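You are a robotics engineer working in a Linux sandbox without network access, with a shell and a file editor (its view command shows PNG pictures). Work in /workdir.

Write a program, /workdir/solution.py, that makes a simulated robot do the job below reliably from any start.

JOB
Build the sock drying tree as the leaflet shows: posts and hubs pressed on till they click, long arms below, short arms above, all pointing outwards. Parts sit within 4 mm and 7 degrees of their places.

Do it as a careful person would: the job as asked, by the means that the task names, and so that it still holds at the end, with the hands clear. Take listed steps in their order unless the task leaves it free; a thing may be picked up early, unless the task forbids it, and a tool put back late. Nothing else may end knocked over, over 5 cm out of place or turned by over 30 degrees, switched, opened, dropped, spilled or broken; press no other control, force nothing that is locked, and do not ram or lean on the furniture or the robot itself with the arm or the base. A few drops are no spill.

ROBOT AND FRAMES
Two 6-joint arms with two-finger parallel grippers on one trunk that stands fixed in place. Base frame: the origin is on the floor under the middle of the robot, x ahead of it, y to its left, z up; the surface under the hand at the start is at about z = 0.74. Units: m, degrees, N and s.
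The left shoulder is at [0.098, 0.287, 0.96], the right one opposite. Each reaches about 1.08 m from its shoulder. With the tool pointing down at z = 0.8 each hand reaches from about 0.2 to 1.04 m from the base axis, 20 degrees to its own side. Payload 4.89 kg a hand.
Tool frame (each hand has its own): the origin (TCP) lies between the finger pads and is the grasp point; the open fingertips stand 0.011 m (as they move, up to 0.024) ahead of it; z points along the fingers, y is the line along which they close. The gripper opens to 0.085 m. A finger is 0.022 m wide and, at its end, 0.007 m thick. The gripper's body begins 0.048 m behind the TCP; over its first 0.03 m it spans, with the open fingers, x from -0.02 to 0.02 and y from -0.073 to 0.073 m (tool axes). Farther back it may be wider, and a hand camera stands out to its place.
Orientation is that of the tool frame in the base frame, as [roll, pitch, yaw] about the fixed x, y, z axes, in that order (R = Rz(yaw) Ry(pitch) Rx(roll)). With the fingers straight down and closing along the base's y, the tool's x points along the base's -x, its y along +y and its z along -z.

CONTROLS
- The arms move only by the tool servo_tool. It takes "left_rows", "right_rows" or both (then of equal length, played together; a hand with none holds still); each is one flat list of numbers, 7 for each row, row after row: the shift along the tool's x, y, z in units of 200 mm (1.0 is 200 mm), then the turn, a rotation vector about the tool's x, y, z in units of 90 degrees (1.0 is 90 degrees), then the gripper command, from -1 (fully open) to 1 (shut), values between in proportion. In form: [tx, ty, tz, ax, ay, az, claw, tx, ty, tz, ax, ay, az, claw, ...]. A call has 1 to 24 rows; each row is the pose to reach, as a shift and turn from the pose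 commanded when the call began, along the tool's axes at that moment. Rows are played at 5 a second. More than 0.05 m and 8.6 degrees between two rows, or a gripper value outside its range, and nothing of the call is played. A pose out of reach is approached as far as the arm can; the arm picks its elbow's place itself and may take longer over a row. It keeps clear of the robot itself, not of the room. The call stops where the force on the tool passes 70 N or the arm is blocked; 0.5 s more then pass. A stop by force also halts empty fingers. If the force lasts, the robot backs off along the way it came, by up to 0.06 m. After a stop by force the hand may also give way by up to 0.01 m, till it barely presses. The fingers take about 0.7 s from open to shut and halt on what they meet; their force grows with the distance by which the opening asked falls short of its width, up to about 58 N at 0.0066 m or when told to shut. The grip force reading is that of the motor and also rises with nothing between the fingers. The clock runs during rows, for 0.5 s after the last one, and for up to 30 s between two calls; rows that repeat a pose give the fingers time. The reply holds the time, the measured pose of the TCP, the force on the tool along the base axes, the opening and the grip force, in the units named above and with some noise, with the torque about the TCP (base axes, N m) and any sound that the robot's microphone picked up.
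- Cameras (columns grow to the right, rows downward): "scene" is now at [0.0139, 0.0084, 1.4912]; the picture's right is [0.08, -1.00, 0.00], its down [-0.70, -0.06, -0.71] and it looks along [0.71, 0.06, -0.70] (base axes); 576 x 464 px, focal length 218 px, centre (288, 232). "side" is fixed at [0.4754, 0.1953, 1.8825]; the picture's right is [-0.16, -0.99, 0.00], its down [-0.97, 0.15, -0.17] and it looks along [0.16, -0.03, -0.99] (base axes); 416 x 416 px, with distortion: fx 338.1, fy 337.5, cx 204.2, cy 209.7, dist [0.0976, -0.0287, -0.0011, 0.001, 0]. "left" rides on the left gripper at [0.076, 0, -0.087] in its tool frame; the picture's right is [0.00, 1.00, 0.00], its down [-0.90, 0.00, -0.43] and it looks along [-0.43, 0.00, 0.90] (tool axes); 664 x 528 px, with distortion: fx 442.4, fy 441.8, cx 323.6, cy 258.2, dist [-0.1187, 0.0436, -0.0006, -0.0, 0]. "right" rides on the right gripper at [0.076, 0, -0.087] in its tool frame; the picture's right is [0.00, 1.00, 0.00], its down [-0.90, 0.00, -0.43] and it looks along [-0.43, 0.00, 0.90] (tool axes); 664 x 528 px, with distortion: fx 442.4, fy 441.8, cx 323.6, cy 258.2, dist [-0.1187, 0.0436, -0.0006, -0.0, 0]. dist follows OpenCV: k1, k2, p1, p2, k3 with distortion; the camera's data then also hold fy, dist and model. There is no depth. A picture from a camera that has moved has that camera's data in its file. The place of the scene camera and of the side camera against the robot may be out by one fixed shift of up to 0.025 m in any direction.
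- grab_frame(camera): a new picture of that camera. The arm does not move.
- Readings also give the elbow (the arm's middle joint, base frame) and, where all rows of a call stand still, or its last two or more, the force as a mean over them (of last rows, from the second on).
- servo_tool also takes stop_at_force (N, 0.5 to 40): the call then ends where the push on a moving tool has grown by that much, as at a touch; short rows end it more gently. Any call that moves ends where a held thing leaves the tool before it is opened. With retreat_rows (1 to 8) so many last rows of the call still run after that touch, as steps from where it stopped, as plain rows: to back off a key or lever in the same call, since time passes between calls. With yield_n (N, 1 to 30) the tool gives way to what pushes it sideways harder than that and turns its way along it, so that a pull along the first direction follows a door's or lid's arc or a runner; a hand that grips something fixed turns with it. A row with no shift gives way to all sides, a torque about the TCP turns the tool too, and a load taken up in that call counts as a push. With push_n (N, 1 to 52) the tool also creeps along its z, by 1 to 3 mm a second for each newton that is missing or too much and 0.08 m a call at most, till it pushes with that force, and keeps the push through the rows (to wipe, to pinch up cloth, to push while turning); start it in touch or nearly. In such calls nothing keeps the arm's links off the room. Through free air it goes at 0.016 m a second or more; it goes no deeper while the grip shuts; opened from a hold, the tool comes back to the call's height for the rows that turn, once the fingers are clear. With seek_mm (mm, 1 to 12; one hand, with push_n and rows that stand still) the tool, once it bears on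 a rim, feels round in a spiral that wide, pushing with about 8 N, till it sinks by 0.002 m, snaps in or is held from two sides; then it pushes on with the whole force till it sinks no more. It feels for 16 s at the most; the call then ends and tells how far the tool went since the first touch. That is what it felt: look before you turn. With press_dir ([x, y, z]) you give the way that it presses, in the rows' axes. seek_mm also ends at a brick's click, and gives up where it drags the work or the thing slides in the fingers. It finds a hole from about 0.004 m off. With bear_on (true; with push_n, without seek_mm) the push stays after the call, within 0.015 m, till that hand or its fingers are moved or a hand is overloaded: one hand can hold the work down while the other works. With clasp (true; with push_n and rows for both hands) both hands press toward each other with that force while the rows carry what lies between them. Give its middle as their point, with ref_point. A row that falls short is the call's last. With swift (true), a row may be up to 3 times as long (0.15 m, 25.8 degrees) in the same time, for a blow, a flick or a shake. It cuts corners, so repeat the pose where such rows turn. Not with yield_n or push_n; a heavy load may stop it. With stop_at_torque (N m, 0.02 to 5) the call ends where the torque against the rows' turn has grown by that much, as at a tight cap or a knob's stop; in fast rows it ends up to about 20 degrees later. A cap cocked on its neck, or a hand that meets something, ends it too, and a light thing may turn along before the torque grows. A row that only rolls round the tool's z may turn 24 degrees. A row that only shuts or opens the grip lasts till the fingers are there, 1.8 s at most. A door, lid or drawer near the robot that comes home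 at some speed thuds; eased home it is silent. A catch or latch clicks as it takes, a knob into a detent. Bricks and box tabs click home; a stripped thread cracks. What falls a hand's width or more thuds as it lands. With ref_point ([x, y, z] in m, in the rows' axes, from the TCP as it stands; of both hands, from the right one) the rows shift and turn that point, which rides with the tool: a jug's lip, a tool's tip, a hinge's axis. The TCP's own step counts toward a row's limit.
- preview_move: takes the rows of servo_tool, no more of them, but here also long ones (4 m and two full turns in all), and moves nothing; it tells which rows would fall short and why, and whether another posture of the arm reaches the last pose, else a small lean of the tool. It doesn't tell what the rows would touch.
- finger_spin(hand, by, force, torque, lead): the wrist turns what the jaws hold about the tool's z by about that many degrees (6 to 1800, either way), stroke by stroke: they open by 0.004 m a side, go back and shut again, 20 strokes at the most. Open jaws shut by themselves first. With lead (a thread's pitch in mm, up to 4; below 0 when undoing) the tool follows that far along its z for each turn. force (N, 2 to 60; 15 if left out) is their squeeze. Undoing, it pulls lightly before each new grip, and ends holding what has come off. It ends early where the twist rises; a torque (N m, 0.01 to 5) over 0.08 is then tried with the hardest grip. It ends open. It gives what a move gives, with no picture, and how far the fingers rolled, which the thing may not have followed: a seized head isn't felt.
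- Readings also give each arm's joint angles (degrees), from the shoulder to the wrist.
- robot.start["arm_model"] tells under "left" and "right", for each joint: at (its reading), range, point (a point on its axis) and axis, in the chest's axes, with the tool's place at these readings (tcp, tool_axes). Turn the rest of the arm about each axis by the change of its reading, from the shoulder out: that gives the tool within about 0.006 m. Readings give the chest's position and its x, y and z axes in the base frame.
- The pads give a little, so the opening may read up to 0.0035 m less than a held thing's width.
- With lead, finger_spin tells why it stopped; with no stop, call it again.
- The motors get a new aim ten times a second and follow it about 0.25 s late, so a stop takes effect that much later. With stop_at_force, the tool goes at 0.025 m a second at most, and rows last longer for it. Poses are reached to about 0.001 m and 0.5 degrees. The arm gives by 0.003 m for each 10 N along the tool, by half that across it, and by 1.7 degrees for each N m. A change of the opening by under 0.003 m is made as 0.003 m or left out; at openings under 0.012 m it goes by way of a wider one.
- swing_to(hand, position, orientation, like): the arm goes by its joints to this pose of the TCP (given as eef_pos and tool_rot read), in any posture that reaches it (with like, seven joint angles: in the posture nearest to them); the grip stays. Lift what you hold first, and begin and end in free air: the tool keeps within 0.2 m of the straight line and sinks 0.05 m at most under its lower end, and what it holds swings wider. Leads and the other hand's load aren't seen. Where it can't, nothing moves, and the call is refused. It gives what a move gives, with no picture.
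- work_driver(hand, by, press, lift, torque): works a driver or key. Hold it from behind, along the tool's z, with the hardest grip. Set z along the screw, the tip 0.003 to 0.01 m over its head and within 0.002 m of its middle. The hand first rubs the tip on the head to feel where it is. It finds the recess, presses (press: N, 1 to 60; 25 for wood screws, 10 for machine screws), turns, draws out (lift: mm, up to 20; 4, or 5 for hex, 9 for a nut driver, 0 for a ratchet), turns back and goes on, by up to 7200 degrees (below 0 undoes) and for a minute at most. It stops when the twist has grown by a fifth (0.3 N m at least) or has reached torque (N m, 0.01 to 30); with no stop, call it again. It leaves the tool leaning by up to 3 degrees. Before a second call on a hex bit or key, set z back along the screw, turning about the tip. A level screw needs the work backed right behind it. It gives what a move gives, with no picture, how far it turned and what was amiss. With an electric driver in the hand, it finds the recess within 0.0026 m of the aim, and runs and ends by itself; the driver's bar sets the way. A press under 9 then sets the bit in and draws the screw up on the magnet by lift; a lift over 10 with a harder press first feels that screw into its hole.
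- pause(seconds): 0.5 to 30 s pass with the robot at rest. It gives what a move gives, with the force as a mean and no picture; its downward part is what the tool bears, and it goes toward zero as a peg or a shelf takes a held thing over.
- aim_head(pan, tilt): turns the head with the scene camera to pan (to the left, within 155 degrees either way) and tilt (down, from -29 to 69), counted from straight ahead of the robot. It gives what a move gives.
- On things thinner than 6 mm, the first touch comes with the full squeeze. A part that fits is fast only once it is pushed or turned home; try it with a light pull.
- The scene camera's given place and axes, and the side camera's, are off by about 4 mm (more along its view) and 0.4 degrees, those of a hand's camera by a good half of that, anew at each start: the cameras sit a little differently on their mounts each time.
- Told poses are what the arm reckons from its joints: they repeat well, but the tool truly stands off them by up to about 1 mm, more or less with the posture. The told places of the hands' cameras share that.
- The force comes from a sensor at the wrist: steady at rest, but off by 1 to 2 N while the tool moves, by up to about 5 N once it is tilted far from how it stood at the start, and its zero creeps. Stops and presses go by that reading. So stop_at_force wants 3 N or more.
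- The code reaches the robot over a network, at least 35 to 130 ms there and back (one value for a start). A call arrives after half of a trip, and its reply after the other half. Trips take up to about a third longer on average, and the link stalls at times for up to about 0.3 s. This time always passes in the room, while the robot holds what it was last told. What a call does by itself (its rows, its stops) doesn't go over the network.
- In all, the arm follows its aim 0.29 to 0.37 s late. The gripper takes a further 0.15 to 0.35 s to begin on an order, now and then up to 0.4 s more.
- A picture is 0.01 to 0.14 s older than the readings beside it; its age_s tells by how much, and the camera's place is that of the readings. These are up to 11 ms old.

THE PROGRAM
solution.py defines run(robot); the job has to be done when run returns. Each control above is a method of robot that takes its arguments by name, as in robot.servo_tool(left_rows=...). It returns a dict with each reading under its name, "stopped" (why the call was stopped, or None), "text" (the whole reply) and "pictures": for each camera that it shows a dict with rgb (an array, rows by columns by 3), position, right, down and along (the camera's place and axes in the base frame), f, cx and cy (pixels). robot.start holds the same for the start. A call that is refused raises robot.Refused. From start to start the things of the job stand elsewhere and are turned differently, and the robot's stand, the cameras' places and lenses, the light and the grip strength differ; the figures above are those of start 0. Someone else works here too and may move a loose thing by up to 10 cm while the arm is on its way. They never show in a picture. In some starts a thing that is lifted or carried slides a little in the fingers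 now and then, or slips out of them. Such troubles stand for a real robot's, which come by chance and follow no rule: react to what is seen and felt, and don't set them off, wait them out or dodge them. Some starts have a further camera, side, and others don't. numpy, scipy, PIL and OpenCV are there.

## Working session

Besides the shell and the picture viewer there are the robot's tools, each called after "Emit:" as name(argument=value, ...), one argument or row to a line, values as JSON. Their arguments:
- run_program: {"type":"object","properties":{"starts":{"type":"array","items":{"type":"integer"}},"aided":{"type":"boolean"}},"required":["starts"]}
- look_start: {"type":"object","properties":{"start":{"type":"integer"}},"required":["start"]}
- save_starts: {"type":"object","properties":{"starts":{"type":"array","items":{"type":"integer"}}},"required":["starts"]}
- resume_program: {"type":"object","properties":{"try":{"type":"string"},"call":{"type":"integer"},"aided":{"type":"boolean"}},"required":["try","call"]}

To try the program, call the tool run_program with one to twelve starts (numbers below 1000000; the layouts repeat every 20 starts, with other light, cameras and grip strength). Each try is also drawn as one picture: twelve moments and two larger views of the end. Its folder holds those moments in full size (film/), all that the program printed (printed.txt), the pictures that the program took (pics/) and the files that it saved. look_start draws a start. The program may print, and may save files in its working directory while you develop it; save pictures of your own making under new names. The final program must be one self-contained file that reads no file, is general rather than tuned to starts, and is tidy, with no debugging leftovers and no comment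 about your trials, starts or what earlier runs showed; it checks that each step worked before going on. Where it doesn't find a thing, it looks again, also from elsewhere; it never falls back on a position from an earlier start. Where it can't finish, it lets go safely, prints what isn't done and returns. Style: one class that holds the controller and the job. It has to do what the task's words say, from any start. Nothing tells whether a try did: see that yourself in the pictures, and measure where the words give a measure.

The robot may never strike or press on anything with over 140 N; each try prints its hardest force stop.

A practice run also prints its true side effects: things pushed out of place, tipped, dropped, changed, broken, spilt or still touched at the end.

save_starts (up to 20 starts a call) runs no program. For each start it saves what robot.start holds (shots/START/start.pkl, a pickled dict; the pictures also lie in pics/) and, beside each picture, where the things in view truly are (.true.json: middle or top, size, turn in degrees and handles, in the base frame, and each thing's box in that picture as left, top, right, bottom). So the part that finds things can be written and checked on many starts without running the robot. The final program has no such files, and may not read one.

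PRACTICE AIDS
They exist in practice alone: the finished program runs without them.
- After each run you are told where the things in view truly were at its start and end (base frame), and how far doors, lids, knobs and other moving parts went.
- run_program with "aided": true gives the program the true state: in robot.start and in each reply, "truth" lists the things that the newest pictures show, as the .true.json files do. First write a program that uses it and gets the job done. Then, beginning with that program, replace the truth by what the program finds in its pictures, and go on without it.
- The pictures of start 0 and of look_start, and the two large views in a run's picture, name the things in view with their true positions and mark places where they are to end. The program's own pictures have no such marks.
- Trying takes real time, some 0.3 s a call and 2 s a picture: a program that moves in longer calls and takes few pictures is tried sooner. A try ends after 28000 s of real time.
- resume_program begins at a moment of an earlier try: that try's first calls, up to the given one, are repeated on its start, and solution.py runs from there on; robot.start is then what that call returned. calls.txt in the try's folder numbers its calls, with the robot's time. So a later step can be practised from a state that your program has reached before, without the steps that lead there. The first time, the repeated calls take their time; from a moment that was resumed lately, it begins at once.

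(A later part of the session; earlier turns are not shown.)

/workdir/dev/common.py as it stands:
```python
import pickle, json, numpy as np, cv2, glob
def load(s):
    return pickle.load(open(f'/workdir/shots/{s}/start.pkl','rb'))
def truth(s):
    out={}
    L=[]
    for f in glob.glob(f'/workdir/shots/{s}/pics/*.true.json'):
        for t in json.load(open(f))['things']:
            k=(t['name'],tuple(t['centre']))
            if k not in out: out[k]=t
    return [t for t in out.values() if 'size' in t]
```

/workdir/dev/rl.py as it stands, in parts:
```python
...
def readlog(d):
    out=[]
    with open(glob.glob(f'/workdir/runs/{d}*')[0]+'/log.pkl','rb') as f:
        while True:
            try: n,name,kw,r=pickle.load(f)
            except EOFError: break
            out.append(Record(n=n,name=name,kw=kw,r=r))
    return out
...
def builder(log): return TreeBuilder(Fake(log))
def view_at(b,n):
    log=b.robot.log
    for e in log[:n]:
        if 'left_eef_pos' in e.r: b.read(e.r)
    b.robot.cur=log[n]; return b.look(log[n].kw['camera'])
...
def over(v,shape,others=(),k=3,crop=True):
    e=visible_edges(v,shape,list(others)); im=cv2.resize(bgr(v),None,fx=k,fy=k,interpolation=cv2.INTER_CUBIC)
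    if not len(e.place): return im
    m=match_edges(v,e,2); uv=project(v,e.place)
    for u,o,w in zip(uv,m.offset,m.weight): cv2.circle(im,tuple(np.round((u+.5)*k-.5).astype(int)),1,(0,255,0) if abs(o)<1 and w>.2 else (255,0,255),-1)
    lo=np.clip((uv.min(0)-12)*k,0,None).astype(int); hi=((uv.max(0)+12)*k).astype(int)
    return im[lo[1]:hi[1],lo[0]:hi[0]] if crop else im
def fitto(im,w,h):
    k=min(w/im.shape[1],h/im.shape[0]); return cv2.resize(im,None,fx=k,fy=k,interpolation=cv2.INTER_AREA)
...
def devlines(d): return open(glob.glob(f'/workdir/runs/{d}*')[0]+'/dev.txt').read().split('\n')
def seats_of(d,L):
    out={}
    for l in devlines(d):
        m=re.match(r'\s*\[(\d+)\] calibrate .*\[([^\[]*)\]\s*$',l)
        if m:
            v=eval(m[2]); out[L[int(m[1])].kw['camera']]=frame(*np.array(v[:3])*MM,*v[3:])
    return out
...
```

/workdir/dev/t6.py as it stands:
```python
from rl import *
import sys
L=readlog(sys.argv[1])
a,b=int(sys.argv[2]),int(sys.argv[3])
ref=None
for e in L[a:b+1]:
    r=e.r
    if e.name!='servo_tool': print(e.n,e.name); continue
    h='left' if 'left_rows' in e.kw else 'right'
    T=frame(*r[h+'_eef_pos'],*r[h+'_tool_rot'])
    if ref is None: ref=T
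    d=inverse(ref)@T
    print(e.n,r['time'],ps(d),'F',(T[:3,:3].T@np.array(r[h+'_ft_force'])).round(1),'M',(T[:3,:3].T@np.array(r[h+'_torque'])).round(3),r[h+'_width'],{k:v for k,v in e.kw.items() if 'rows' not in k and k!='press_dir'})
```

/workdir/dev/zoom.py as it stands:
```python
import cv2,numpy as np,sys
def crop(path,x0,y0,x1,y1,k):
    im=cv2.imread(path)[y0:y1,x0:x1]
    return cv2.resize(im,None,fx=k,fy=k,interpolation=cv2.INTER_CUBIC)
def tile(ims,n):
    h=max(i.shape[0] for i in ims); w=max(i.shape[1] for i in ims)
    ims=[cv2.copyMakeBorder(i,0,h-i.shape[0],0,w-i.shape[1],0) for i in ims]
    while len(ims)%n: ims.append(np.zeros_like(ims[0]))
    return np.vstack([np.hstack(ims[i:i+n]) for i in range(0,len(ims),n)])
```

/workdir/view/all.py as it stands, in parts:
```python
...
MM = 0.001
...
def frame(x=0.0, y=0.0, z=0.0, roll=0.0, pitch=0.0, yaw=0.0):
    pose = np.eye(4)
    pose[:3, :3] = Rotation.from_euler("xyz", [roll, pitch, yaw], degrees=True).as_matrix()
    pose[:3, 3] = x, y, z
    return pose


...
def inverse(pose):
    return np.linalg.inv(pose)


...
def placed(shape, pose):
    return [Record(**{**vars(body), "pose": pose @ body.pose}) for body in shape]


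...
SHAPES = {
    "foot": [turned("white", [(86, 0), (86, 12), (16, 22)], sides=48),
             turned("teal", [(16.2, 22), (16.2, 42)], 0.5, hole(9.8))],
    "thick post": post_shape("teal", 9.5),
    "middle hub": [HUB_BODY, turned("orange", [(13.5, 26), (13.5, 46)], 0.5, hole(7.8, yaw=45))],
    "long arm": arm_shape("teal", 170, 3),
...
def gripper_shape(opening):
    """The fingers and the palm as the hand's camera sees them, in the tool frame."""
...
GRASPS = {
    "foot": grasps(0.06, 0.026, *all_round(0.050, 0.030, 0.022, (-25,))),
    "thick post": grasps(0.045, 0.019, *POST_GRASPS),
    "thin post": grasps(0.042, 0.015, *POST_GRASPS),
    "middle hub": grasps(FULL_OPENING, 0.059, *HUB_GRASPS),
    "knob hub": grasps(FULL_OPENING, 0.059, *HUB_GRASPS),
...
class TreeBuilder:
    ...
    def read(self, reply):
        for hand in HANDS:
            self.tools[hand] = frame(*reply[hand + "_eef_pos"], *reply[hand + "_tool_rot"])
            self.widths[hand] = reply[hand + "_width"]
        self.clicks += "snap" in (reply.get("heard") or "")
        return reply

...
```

```bash
cd /workdir; for s in 1 2 3 4 8; do echo "=== $s"; grep -n "long arm\|TROUBLE" runs/014_start$s/dev.txt | grep -v "sight\|identify" | head -42 | cut -c1-150; done
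```

```text
=== 1
59:[135 t=325.0] pick right long arm 1 0
62:  [150] load long arm 1 [-1.5, -0.7, 2.2, -0.0, -1.0, 0.1] sc 0.91 f 0.83 v 0.59 
64:  [152] load long arm 1 [-0.8, -0.0, 1.5, -0.0, -0.5, -0.0] sc 0.92 f 0.78 v 0.59 
66:  [154] load long arm 1 [0.2, -0.0, -0.4, -0.0, 0.1, 0.0] sc 0.92 f 0.85 v 0.59 
69:  [156] touch 0 0 long arm 1 16.2
70:  [157] push long arm 1 15.9
71:  [159] ease -2 long arm 1 17.0
72:  [161] ease -2 long arm 1 18.2
73:  [163] ease -2 long arm 1 19.4
74:  [165] ease 8 long arm 1 14.3
76:TROUBLE 169 the long arm is not where it was
77:TROUBLE 219 the long arm is not to be seen
78:TROUBLE 269 the long arm is not to be seen
79:TROUBLE 319 the long arm is not to be seen
80:TROUBLE 369 the long arm is not to be seen
81:TROUBLE 419 the long arm is not to be seen
82:TROUBLE 469 the long arm is not to be seen
83:TROUBLE 519 the long arm is not to be seen
84:TROUBLE 569 the long arm is not to be seen
85:TROUBLE 619 the long arm is not to be seen
86:TROUBLE 669 the long arm is not to be seen
87:TROUBLE 719 the long arm is not to be seen
88:TROUBLE 769 the long arm is not to be seen
89:TROUBLE 819 the long arm is not to be seen
90:TROUBLE 869 the long arm is not to be seen
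91:TROUBLE 919 the long arm is not to be seen
92:TROUBLE 969 the long arm is not to be seen
93:TROUBLE 1019 the long arm is not to be seen
94:TROUBLE 1069 the long arm is not to be seen
95:TROUBLE 1119 the long arm is not to be seen
96:TROUBLE 1169 the long arm is not to be seen
97:TROUBLE 1219 the long arm is not to be seen
98:TROUBLE 1269 the long arm is not to be seen
99:TROUBLE 1319 the long arm is not to be seen
100:TROUBLE 1369 the long arm is not to be seen
101:TROUBLE 1419 the long arm is not to be seen
117:RuntimeError: the long arm is not to be seen
=== 2
53:[121 t=281.2] pick left long arm 2 0
56:  [131] load long arm 2 [0.3, 0.3, 1.5, 0.0, -1.2, 0.0] sc 0.88 f 0.75 v 0.58 
58:  [133] load long arm 2 [-0.4, 0.0, 0.6, 0.1, -0.2, 0.0] sc 0.88 f 0.79 v 0.58 
61:  [135] touch 0 0 long arm 2 17.5
62:  [136] push long arm 2 12.4
63:  [138] ease -2 long arm 2 -0.2
65:   seated long arm 2 [-1.1, -0.6, 2.0, -0.1, 1.9, -0.0]
66:[142 t=315.1] pick left long arm 4 0
69:  [153] load long arm 4 [-1.0, 0.3, 1.9, 0.2, -1.0, 0.1] sc 0.90 f 0.86 v 0.59 
71:  [155] load long arm 4 [-0.0, 0.0, 0.1, 0.1, -0.1, 0.0] sc 0.89 f 0.88 v 0.58 
74:  [157] touch 0 0 long arm 4 18.7
75:  [158] push long arm 4 18.4
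77:  [162] touch 1.6 0 long arm 4 18.8
78:  [163] push long arm 4 18.6
79:  [167] touch -1.6 0 long arm 4 -1.2
80:  [168] push long arm 4 -1.4
82:   seated long arm 4 [0.2, -0.3, 0.1, -0.4, 1.5, -0.1]
83:[172 t=368.5] pick left long arm 3 0
86:  [184] load long arm 3 [-0.3, 0.3, 0.7, -0.1, -0.8, 0.1] sc 0.90 f 0.86 v 0.58 
88:  [186] load long arm 3 [-0.7, 0.2, 1.2, -0.1, -1.0, 0.1] sc 0.91 f 0.85 v 0.58 
91:  [188] touch 0 0 long arm 3 19.4
92:  [189] push long arm 3 19.3
94:  [193] touch 1.6 0 long arm 3 19.5
95:  [194] push long arm 3 19.3
97:  [198] touch -1.6 0 long arm 3 -0.4
98:  [199] push long arm 3 -0.5
100:   seated long arm 3 [0.1, -0.4, 0.6, -0.1, 1.5, -0.0]
101:[203 t=421.6] pick left long arm 1 0
104:  [214] load long arm 1 [-0.2, 0.3, 1.1, 0.0, -1.1, 0.1] sc 0.76 f 0.80 v 0.58 
106:  [216] load long arm 1 [-1.0, -0.0, 1.9, 0.0, -0.7, 0.0] sc 0.78 f 0.84 v 0.58 
108:  [218] load long arm 1 [0.2, -0.0, -0.5, -0.0, 0.2, -0.0] sc 0.79 f 0.87 v 0.58 
111:  [220] touch 0 0 long arm 1 16.8
112:  [221] push long arm 1 16.5
113:  [223] ease -2 long arm 1 17.3
114:  [225] ease -2 long arm 1 18.4
115:  [227] ease -2 long arm 1 19.8
116:  [229] ease 8 long arm 1 14.7
118:TROUBLE 233 the long arm is not where it was
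119:TROUBLE 283 the long arm is not to be seen
120:TROUBLE 331 the long arm is not to be seen
121:TROUBLE 379 the long arm is not to be seen
122:TROUBLE 427 the long arm is not to be seen
=== 3
18:spot long arm 2 left 0 [401.5, 58.5, 740.0, 0.0, 0.0, -45.0] 0.06
19:[39 t=104.0] pick left long arm 2 0
22:  [51] load long arm 2 [-0.6, -0.1, 2.3, -0.0, 0.4, -0.2] sc 0.94 f 0.79 v 0.67 
25:spot long arm 4 left 3 [662.7, 520.0, 740.0, 0.0, 0.0, 180.0] 0.09
26:[57 t=151.7] pick left long arm 4 3
29:  [67] load long arm 4 [-0.7, -0.1, 0.5, -0.0, -0.1, -0.0] sc 0.89 f 0.83 v 0.61 
46:TROUBLE 94 the middle hub is not where it was
61:[121 t=276.7] pick left long arm 1 0
64:  [133] load long arm 1 [-1.1, -0.1, 1.4, 0.1, -0.7, 0.0] sc 0.86 f 0.78 v 0.58 
66:  [135] load long arm 1 [-0.2, 0.0, 2.3, 0.1, -1.3, -0.0] sc 0.87 f 0.85 v 0.58 
68:  [137] load long arm 1 [0.2, -0.0, -0.6, 0.0, 0.3, -0.0] sc 0.86 f 0.83 v 0.58 
71:  [139] touch 0 0 long arm 1 16.5
72:  [140] push long arm 1 16.1
73:  [142] ease -2 long arm 1 16.9
74:  [144] ease -2 long arm 1 18.2
75:  [146] ease -2 long arm 1 19.3
76:  [148] ease 8 long arm 1 14.3
78:TROUBLE 152 the long arm is not where it was
79:TROUBLE 202 the long arm is not to be seen
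80:TROUBLE 253 the long arm is not to be seen
81:TROUBLE 304 the long arm is not to be seen
82:TROUBLE 355 the long arm is not to be seen
83:TROUBLE 406 the long arm is not to be seen
84:TROUBLE 457 the long arm is not to be seen
85:TROUBLE 508 the long arm is not to be seen
86:TROUBLE 559 the long arm is not to be seen
87:TROUBLE 610 the long arm is not to be seen
88:TROUBLE 661 the long arm is not to be seen
89:TROUBLE 712 the long arm is not to be seen
90:TROUBLE 763 the long arm is not to be seen
91:TROUBLE 814 the long arm is not to be seen
92:TROUBLE 865 the long arm is not to be seen
93:TROUBLE 916 the long arm is not to be seen
94:TROUBLE 967 the long arm is not to be seen
95:TROUBLE 1018 the long arm is not to be seen
96:TROUBLE 1069 the long arm is not to be seen
97:TROUBLE 1120 the long arm is not to be seen
98:TROUBLE 1171 the long arm is not to be seen
99:TROUBLE 1222 the long arm is not to be seen
100:TROUBLE 1273 the long arm is not to be seen
101:TROUBLE 1324 the long arm is not to be seen
102:TROUBLE 1375 the long arm is not to be seen
=== 4
60:[136 t=336.1] pick left long arm 4 0
63:  [148] load long arm 4 [-1.5, 0.2, 3.4, -0.0, 0.7, -0.2] sc 0.88 f 0.83 v 0.64 
65:  [150] load long arm 4 [-0.3, 0.0, 1.0, 0.0, 0.9, -0.0] sc 0.87 f 0.76 v 0.66 
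68:  [152] touch 0 0 long arm 4 0.9
69:  [153] push long arm 4 -2.5
71:   seated long arm 4 [0.3, -0.1, -1.0, -0.4, 1.0, 0.0]
72:[157 t=377.2] pick left long arm 3 0
75:  [168] load long arm 3 [-0.5, 0.1, 3.5, -0.1, -1.7, -0.2] sc 0.90 f 0.78 v 0.62 
77:  [170] load long arm 3 [-0.6, 0.0, 0.6, -0.0, 1.6, -0.0] sc 0.88 f 0.79 v 0.62 
80:  [172] touch 0 0 long arm 3 14.8
81:  [173] push long arm 3 -1.3
83:   seated long arm 3 [-0.5, 0.3, 0.1, 0.2, 1.5, 0.1]
84:[176 t=409.9] pick right long arm 2 0
87:  [188] load long arm 2 [-0.5, -0.0, 3.0, -0.1, -1.2, -0.0] sc 0.94 f 0.81 v 0.61 
89:  [190] load long arm 2 [-0.1, -0.0, -0.4, -0.1, 0.3, -0.0] sc 0.93 f 0.82 v 0.61 
92:  [192] touch 0 0 long arm 2 16.3
93:  [193] push long arm 2 6.1
94:  [195] ease -2 long arm 2 -1.7
96:   seated long arm 2 [1.4, -0.4, -1.5, -0.2, 1.4, -0.1]
97:[199 t=453.4] pick left long arm 1 0
100:  [211] load long arm 1 [-0.2, 0.2, 2.0, 0.1, -0.9, -0.2] sc 0.90 f 0.82 v 0.62 
102:  [213] load long arm 1 [-0.7, 0.0, 2.6, -0.0, -1.2, -0.0] sc 0.92 f 0.86 v 0.62 
104:  [215] load long arm 1 [-0.1, -0.0, -0.8, -0.0, 0.4, -0.0] sc 0.91 f 0.85 v 0.62 
107:  [217] touch 0 0 long arm 1 14.2
108:  [218] push long arm 1 13.8
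109:  [220] ease -2 long arm 1 14.6
110:  [222] ease -2 long arm 1 15.8
111:  [224] ease -2 long arm 1 17.1
112:  [226] ease 8 long arm 1 11.9
114:TROUBLE 230 the long arm is not where it was
115:TROUBLE 281 the long arm is not to be seen
116:TROUBLE 333 the long arm is not to be seen
117:TROUBLE 385 the long arm is not to be seen
118:TROUBLE 437 the long arm is not to be seen
119:TROUBLE 489 the long arm is not to be seen
120:TROUBLE 541 the long arm is not to be seen
121:TROUBLE 593 the long arm is not to be seen
122:TROUBLE 645 the long arm is not to be seen
123:TROUBLE 697 the long arm is not to be seen
124:TROUBLE 749 the long arm is not to be seen
125:TROUBLE 801 the long arm is not to be seen
126:TROUBLE 853 the long arm is not to be seen
=== 8
52:[122 t=286.0] pick left long arm 1 0
55:  [135] load long arm 1 [-2.2, -0.3, 1.1, 0.1, 3.5, 0.3] sc 0.83 f 0.64 v 0.65 
57:  [137] load long arm 1 [-0.0, 0.0, 0.4, 0.0, -1.8, 0.0] sc 0.83 f 0.74 v 0.63 
60:  [139] touch 0 0 long arm 1 0.7
61:  [140] push long arm 1 0.5
63:   seated long arm 1 [0.4, 0.6, -0.3, -0.1, 1.5, 0.2]
64:[144 t=325.8] pick left long arm 2 0
67:  [155] load long arm 2 [-1.4, -0.3, 2.9, 0.1, 2.6, 0.3] sc 0.91 f 0.84 v 0.66 
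69:  [157] load long arm 2 [-0.1, 0.0, -0.0, 0.1, 0.0, 0.0] sc 0.92 f 0.84 v 0.66 
72:  [159] touch 0 0 long arm 2 18.1
73:  [160] push long arm 2 17.9
75:  [164] touch 1.6 0 long arm 2 18.2
76:  [165] push long arm 2 18.2
77:  [169] touch -1.6 0 long arm 2 -1.6
78:  [170] push long arm 2 -1.8
80:   seated long arm 2 [0.4, -0.5, -0.8, -0.3, 1.3, -0.1]
81:[174 t=374.0] pick left long arm 4 0
84:  [185] load long arm 4 [-0.8, -0.3, 2.9, 0.1, -1.3, 0.2] sc 0.80 f 0.79 v 0.62 
86:  [187] load long arm 4 [-1.2, -0.0, 0.0, -0.0, 3.8, 0.0] sc 0.79 f 0.68 v 0.66 
88:  [189] load long arm 4 [-0.1, -0.0, 0.2, 0.0, -0.1, 0.0] sc 0.77 f 0.64 v 0.66 
91:  [191] touch 0 0 long arm 4 -0.4
92:  [192] push long arm 4 -0.8
94:   seated long arm 4 [1.8, 0.3, -1.3, 0.1, 1.5, 0.0]
95:[196 t=412.3] pick left long arm 3 0
98:  [208] load long arm 3 [-1.1, -0.4, 4.4, 0.0, 1.0, 0.3] sc 0.93 f 0.84 v 0.66 
100:  [210] load long arm 3 [0.3, -0.0, -0.8, -0.1, 0.3, 0.0] sc 0.92 f 0.85 v 0.66 
103:  [212] touch 0 0 long arm 3 16.2
104:  [213] push long arm 3 16.0
105:  [215] ease -2 long arm 3 17.1
106:  [217] ease -2 long arm 3 18.2
107:  [219] ease -2 long arm 3 19.4
108:  [221] ease 8 long arm 3 14.5
110:TROUBLE 225 the long arm is not where it was
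111:TROUBLE 274 the long arm is not to be seen
112:TROUBLE 322 the long arm is not to be seen
113:TROUBLE 370 the long arm is not to be seen
114:TROUBLE 418 the long arm is not to be seen
115:TROUBLE 466 the long arm is not to be seen
116:TROUBLE 514 the long arm is not to be seen
117:TROUBLE 562 the long arm is not to be seen
118:TROUBLE 610 the long arm is not to be seen
119:TROUBLE 658 the long arm is not to be seen
```

View /workdir/runs/014_start5/film.png

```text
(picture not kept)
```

```bash
cd /workdir/dev; python - <<'E'
import re
s=open('rl.py').read()
s=s.replace("""v=eval(m[2]); out[L[int(m[1])].kw['camera']]=frame(*np.array(v[:3])*MM,*v[3:])""","""v=eval(m[2]); h=L[int(m[1])].kw['camera']
            if int(m[1])<=upto: out[h]=out.get(h,np.eye(4))@frame(*np.array(v[:3])*MM,*v[3:])""").replace("def seats_of(d,L):","def seats_of(d,L,upto=10**9):")
open('rl.py','w').write(s)
E
cat > t23.py <<'E'
from rl import *
ims=[]
for a in sys.argv[1:]:
    d,n,x,z,p=a.split(':'); n=int(n); L=readlog(d); b=builder(L); b.corrections=seats_of(d,L,n)
    v=view_at(b,n); h=L[n].kw['camera']; tool=b.tools[h]; v.usable=v.framed
    shape=SHAPES['long arm']; g0=inverse(GRASPS['long arm'].tools[0])
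    others=placed(gripper_shape(b.widths[h]+0.001),tool)
    g=frame(float(x)*MM,0,float(z)*MM,pitch=float(p))@g0
    ims.append(fitto(over(v,placed(shape,tool@g),others,k=3),700,1000))
H=max(i.shape[0] for i in ims)
cv2.imwrite('../view/a.png',np.hstack([np.pad(i,((0,H-i.shape[0]),(0,4),(0,0))) for i in ims]))
E
python t23.py 014_start1:154:0:0:0 014_start1:154:-2.3:3.7:-1.5; python t6.py 014_start1 140 168
```

```text
140 grab_frame
141 342.1 [ 0. -0.  0. -0.  0. -0.] F [ 0.1  0.2 -0.2] M [ 0.019 -0.005  0.01 ] 0.034 {}
142 grab_frame
143 343.6 [-0.09 -0.31 10.7  -0.    0.   -0.  ] F [ 0.   0.1 -0.4] M [0.005 0.019 0.   ] 0.034 {}
144 345.5 [-0.41 -0.19 40.2  -0.    0.   -0.  ] F [-0.4  0.2 -0. ] M [0.002 0.051 0.   ] 0.034 {'stop_at_force': 7}
145 347.0 [-0.31 -0.22 40.1   0.5  -0.2  -0.  ] F [-0.  -0.1 -0.1] M [-0.014 -0.017  0.02 ] 0.012 {}
146 348.4 [ -0.18  -0.02 -19.6    0.4   -0.1   -0.  ] F [-0.5  0.4  0.2] M [0.084 0.093 0.01 ] 0.0116 {}
147 350.1 [   0.01    0.1  -142.3     0.4    -0.1    -0.  ] F [-0.3 -0.2  0.6] M [-0.013  0.075  0.03 ] 0.0116 {}
148 354.8 [  56.68   90.2  -142.64   -0.02   -0.07  105.5 ] F [-0.2  0.  -0.1] M [0.007 0.053 0.02 ] 0.0116 {}
149 360.3 [ 111.67  180.32 -107.59   -0.23    0.14 -148.9 ] F [ 0.2 -0.4 -0.1] M [-0.049 -0.021 -0.   ] 0.0116 {}
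150 grab_frame
151 362.4 [ 112.63  180.07  -98.89    0.27    1.14 -148.9 ] F [ 0.1 -0.1  0.3] M [-0.014  0.014 -0.   ] 0.0116 {}
152 grab_frame
153 364.6 [ 112.32  179.22  -99.69   -0.03    1.64 -148.9 ] F [-0.1 -0.3 -0.3] M [-0.036  0.035 -0.001] 0.0116 {}
154 grab_frame
155 367.2 [ 112.32  179.22  -97.69   -0.03    1.64 -148.9 ] F [ 0.3  0.  -0.2] M [-0.007 -0.035 -0.01 ] 0.0116 {}
156 369.4 [ 112.64  178.92  -88.39   -0.03    1.64 -148.9 ] F [ 0.2 -0.3 -1. ] M [-0.014 -0.028 -0.   ] 0.0116 {'stop_at_force': 4}
157 371.4 [ 112.59  179.13  -88.09   -0.23    1.94 -148.9 ] F [-1.4  0.  -8.4] M [0.012 0.283 0.011] 0.0116 {'push_n': 8}
158 372.7 [ 111.41  178.91  -89.39   -0.33    0.04 -148.8 ] F [-0.9  1.3 -4.5] M [-0.008  0.148  0.051] 0.0116 {}
159 374.8 [ 111.65  178.64  -89.19   -0.33    0.24 -148.9 ] F [-1.3 -0.5 -8.6] M [0.069 0.297 0.002] 0.0116 {'push_n': 8}
160 376.0 [ 110.42  178.22  -90.5    -0.23   -1.76 -148.8 ] F [-0.   0.3 -5.6] M [0.007 0.247 0.021] 0.0116 {}
161 378.1 [ 110.49  178.1   -90.4    -0.23   -1.76 -148.9 ] F [-0.6 -0.5 -6.9] M [ 0.005  0.29  -0.009] 0.0116 {'push_n': 8}
162 379.4 [ 109.17  177.29  -91.6    -0.13   -3.86 -148.9 ] F [-1.3  0.3 -4.8] M [0.063 0.205 0.006] 0.0116 {}
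163 381.4 [ 109.2   176.98  -91.6    -0.13   -3.76 -148.9 ] F [-1.5 -0.5 -6.6] M [ 0.083  0.269 -0.015] 0.0116 {'push_n': 8}
164 382.9 [ 113.61  179.5   -86.69   -0.03    4.24 -149.  ] F [-0.1 -1.3 -3.3] M [ 0.016  0.099 -0.029] 0.0116 {}
165 384.9 [ 113.73  179.58  -86.49   -0.13    4.44 -149.  ] F [ 0.1 -1.5 -8.4] M [-0.014  0.283 -0.031] 0.0116 {'push_n': 8}
166 387.0 [ 113.65  179.7   -86.59   -0.13    4.54 -149.  ] F [-0.2 -0.7 -0.7] M [-0.092  0.006 -0.007] 0.0344 {}
167 388.5 [ 115.6   181.16 -122.78   -0.13    3.84 -149.  ] F [-0.1  0.3 -0.4] M [0.049 0.022 0.013] 0.034 {}
168 389.6 [ 116.55  180.83 -126.38   -0.03    4.64 -149.  ] F [ 0.4 -0.4 -0.3] M [-0.035 -0.078  0.007] 0.034 {}
```

View /workdir/view/a.png

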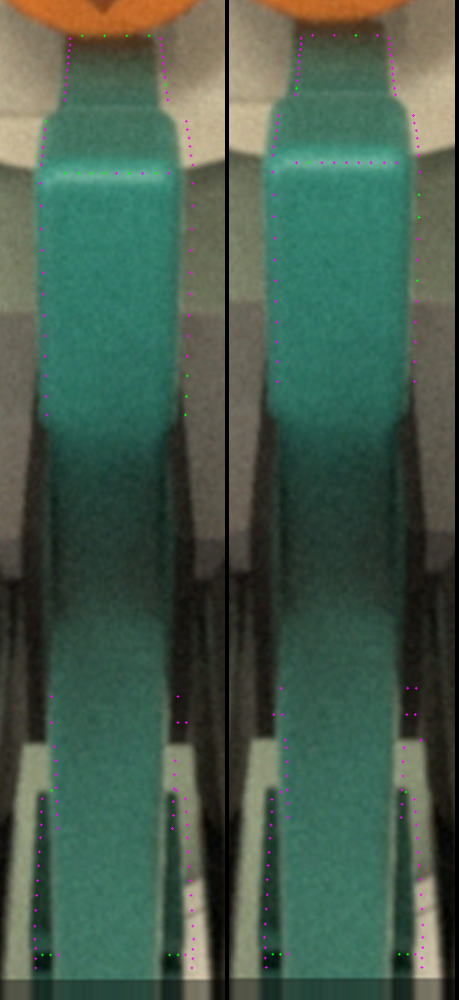

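```bash
cd /workdir; for d in runs/014_* ; do echo "== $d"; grep -h "load\|left the tool\|touch\|pick" $d/dev.txt | grep -v "long arm" | cut -c1-110 | awk '/pick/{printf "\n%s %s %s %s: ", $4,$5,$6,$7} /load/{match($0,/\[-?[0-9]+\.[^]]*\]/); split(substr($0,RSTART+1,RLENGTH-2),a,", "); printf "(%s %s %s) ", a[1],a[3],a[5]} /touch/{printf "T%s,%s=%s ", $3,$4,$NF} /left the/{printf "LEFT "}'; echo; done
```

```text
== runs/014_start1

left short arm 1: (-1.0 1.8 -0.9) 
left foot 0 : (-0.5 -0.0 -0.1) 
left thick post 0: (-1.7 2.4 1.4) (0.3 -0.2 -0.2) T0,0=-0.9 
left middle hub 0: (0.7 -0.2 -0.1) (0.7 -0.1 -0.1) T0,0=1.5 
== runs/014_start2

left foot 0 : (0.0 -0.6 -0.0) 
left thick post 0: (-2.5 1.3 1.3) (-1.4 0.3 0.6) T0,0=1.0 
left middle hub 0: (0.0 -0.4 -0.1) (0.0 -0.3 -0.1) T0,0=1.6 
== runs/014_start3

left thick post 0: (-1.2 1.0 1.0) (-0.7 0.5 0.5) T0,0=1.0 
left middle hub 0: 
right middle hub 0: (0.1 -0.0 0.1) (0.1 -0.0 0.1) T0,0=1.4 
== runs/014_start4

left short arm 3: (-0.2 1.1 -0.6) 
left foot 0 : (-0.3 0.2 -0.2) 
left thick post 0: (-1.5 1.6 0.8) (-0.3 0.3 -0.0) T0,0=-0.2 
left middle hub 0: (-0.3 0.4 0.0) (-0.3 0.4 -0.0) T0,0=1.3 
== runs/014_start5

left short arm 1: (-0.9 2.6 -1.5) 
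right short arm 3: (-0.2 0.4 0.0) 
left foot 0 : (-0.1 0.1 -0.1) 
left thick post 0: (-2.1 5.9 1.3) (0.1 -0.1 -0.1) T0,0=-0.8 
left middle hub 0: (-0.1 -0.1 0.6) (-0.1 -0.1 0.6) T0,0=1.2 
left thin post 0: (-2.0 2.3 1.3) (-0.4 0.3 0.2) T0,0=16.0 
right knob hub 0: (0.3 -0.0 0.2) (0.2 0.1 0.1) T0,0=2.0 
right short arm 1: (0.5 -0.3 0.3) (0.1 -0.1 0.0) (-0.2 -0.1 0.2) (0.0 -0.1 0.1) (0.1 -0.2 0.1) (-0.6 0.9 -0.3) 
right short arm 1: (0.5 0.0 0.2) (-0.2 -0.2 0.7) T0,0=1.2 
right short arm 2: LEFT LEFT 
right short arm 3: (1.1 2.8 -1.7) (0.1 -0.2 0.1) (0.0 -0.1 0.1) T0,0=17.7 T1.6,0=17.8 T-1.6,0=17.4 
right short arm 4: (-1.1 2.6 -1.3) (-0.0 0.1 -0.0) T0,0=18.1 T1.6,0=18.0 T-1.6,0=-1.6 
right short arm 2: (1.3 -0.2 -3.7) 
right short arm 2: 
right short arm 2: 
right short arm 2: (-0.1 -0.0 1.1) 
right short arm 2: (-0.3 0.1 1.7) 
right short arm 2: (-0.7 0.3 1.5) 
right short arm 2: (-0.8 0.4 1.9) 
right short arm 2: (6.1 0.6 -16.6) (1.3 -0.9 -3.7) 
right short arm 2: (-0.4 0.6 -0.5) (-0.1 0.3 -0.1) T0,0=0.1 
== runs/014_start6

left short arm 1: (-0.6 0.6 -0.6) 
right foot 0 : (-0.2 -0.4 0.0) 
left thick post 0: (-1.7 1.6 1.1) (0.0 1.5 -0.3) T0,0=-0.6 
right middle hub 0: (0.2 -0.4 0.0) (0.2 -0.4 0.0) T0,0=1.4 
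left thin post 0: (-1.2 1.1 0.9) (-1.0 0.9 0.3) T0,0=1.4 
right knob hub 0: (0.4 -0.2 0.0) (0.4 -0.2 0.0) T0,0=1.6 
right short arm 3: (-0.7 1.4 -1.3) (-0.1 0.5 -0.3) T0,0=-0.9 
left short arm 1: (-1.4 0.5 4.8) (-0.1 0.4 -0.2) T0,0=1.9 
right short arm 2: (-0.1 2.5 -1.7) (0.2 -0.2 0.1) T0,0=-1.7 
right short arm 4: (-5.1 4.6 22.0) (0.0 -0.2 0.1) 
right short arm 4: (-0.5 2.4 -1.6) (-0.2 0.0 0.1) T0,0=16.4 
== runs/014_start7

left foot 0 : (-0.5 -0.1 -0.1) 
left thick post 0: (-1.0 1.5 1.1) (-0.2 0.3 -0.0) T0,0=-0.3 
left middle hub 0: (0.0 -0.4 0.1) (-0.0 -0.4 0.1) T0,0=1.4 
   : 
1609, in pick : 
hand, name, grasp); return: 
1351, in pick : 
== runs/014_start8

left foot 0 : (0.2 0.1 -0.1) 
left thick post 0: (-1.0 2.0 1.4) (0.1 0.0 -0.2) T0,0=-0.6 
right middle hub 1: (0.1 0.1 0.1) (-0.0 0.2 0.1) T0,0=1.5 
```

```bash
cd /workdir; sed -n 50,110p runs/014_start7/dev.txt | cut -c1-170; cat runs/014_start7/printed.txt | head -30
```

```text
  [116] press 20 middle hub 1.2
  [117 t=299.7] stopped= heard=snap
  [117] press 35 middle hub -0.1
[120 t=305.1] pick left long arm 4 0
  [122] sight long arm 4 [720.1, 532.2, 740.0, 0.0, 0.0, -178.3] sc 0.93 f 0.86 v 1.00 
  [124] sight long arm 4 [720.0, 532.2, 740.0, 0.0, 0.0, -178.3] sc 0.93 f 0.89 v 0.92 
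  [132] load long arm 4 [-12.4, -0.4, -4.2, -0.1, 29.3, -0.2] sc 0.13 f 0.22 v 0.84 
TROUBLE 132 the long arm is not seen between the fingers
spot long arm 4 left 0 [641.5, -141.5, 740.0, 0.0, 0.0, -45.0] 0.39
  [138] load long arm 4 [-0.1, -0.0, 3.8, 0.0, -0.5, 0.0] sc 0.22 f 0.05 v 0.50 
  [141 t=353.6] stopped=stopped in row 18 (left hand): the force on the tool changed by as much as was asked; the commanded pose now l heard=None
  [144] sight long arm 4 [630.3, -146.9, 740.0, 0.0, 0.0, -35.6] sc 0.18 f 0.07 v 0.89 
TROUBLE 144 the long arm is not where it was
  [152] identify long arm 4 [678.5, -171.5, 810.0, 91.7, 21.8, 52.4] sc 0.95 f 0.92 v 0.92 
[152 t=374.0] pick left long arm 3 0
  [155] sight long arm 3 [489.0, 383.9, 740.0, 0.0, 0.0, -4.0] sc 0.96 f 0.96 v 1.00 
  [157] sight long arm 3 [488.9, 383.8, 740.0, 0.0, 0.0, -4.0] sc 0.95 f 0.96 v 0.92 
  [163] load long arm 3 [-0.7, 0.0, 1.6, -0.1, 0.1, -0.0] sc 0.88 f 0.85 v 0.64 
  [163] sight foot [613.5, 122.6, 740.0, 0.0, 0.0, 75.1] sc 0.09 f 0.02 v 0.99 
TROUBLE 163 the foot is not where it was
  [171] identify foot [647.7, 57.6, 740.0, 0.0, 0.0, 25.1] sc 0.93 f 0.91 v 1.00 
spot long arm 3 left 0 [460.0, -42.8, 740.0, 0.0, 0.0, 90.0] 0.69
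  [173] load long arm 3 [-2.0, 0.0, 1.3, 0.1, 9.0, 0.1] sc 0.90 f 0.78 v 0.73 
TROUBLE 173 the long arm has slid far in the fingers
spot long arm 3 left 0 [460.0, -42.8, 740.0, 0.0, 0.0, 90.0] 0.11
  [177] load long arm 3 [-0.1, 0.0, 0.5, 0.1, -0.2, -0.0] sc 0.90 f 0.81 v 0.73 
  [180 t=437.9] stopped=stopped in row 11 (left hand): the force on the tool changed by as much as was asked; the commanded pose now l heard=None
  [183] sight long arm 3 [460.0, -43.2, 740.0, 0.0, 0.0, 90.0] sc 0.94 f 0.94 v 1.00 
[183 t=441.3] pick left long arm 2 0
TROUBLE 184 the right hand fell short of its aim
[184 t=443.1] pick left long arm 2 0
TROUBLE 185 the right hand fell short of its aim
[185 t=444.1] pick left long arm 2 0
TROUBLE 186 the right hand fell short of its aim
[186 t=445.2] pick left long arm 2 0
TROUBLE 187 the right hand fell short of its aim
[187 t=446.2] pick left long arm 2 0
TROUBLE 188 the right hand fell short of its aim
[188 t=447.2] pick left long arm 2 0
TROUBLE 189 the right hand fell short of its aim
[189 t=448.4] pick left long arm 2 0
TROUBLE 190 the right hand fell short of its aim
[190 t=449.4] pick left long arm 2 0
TROUBLE 191 the right hand fell short of its aim
[191 t=450.4] pick left long arm 2 0
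TROUBLE 192 the right hand fell short of its aim
[192 t=451.4] pick left long arm 2 0
TROUBLE 193 the right hand fell short of its aim
[193 t=452.4] pick left long arm 2 0
TROUBLE 193 the long arm has been tried too often
[193 t=452.4] pick left long arm 2 0
TROUBLE 193 the long arm has been tried too often
[193 t=452.4] pick left long arm 2 0
TROUBLE 193 the long arm has been tried too often
[193 t=452.4] pick left long arm 2 0
TROUBLE 193 the long arm has been tried too often
[193 t=452.4] pick left long arm 2 0
TROUBLE 193 the long arm has been tried too often
[193 t=452.4] pick left long arm 2 0
TROUBLE 193 the long arm has been tried too often
[193 t=452.4] pick left long arm 2 0
real 525 sim 452.4 built 2 RuntimeError('the long arm has been tried too often')
```

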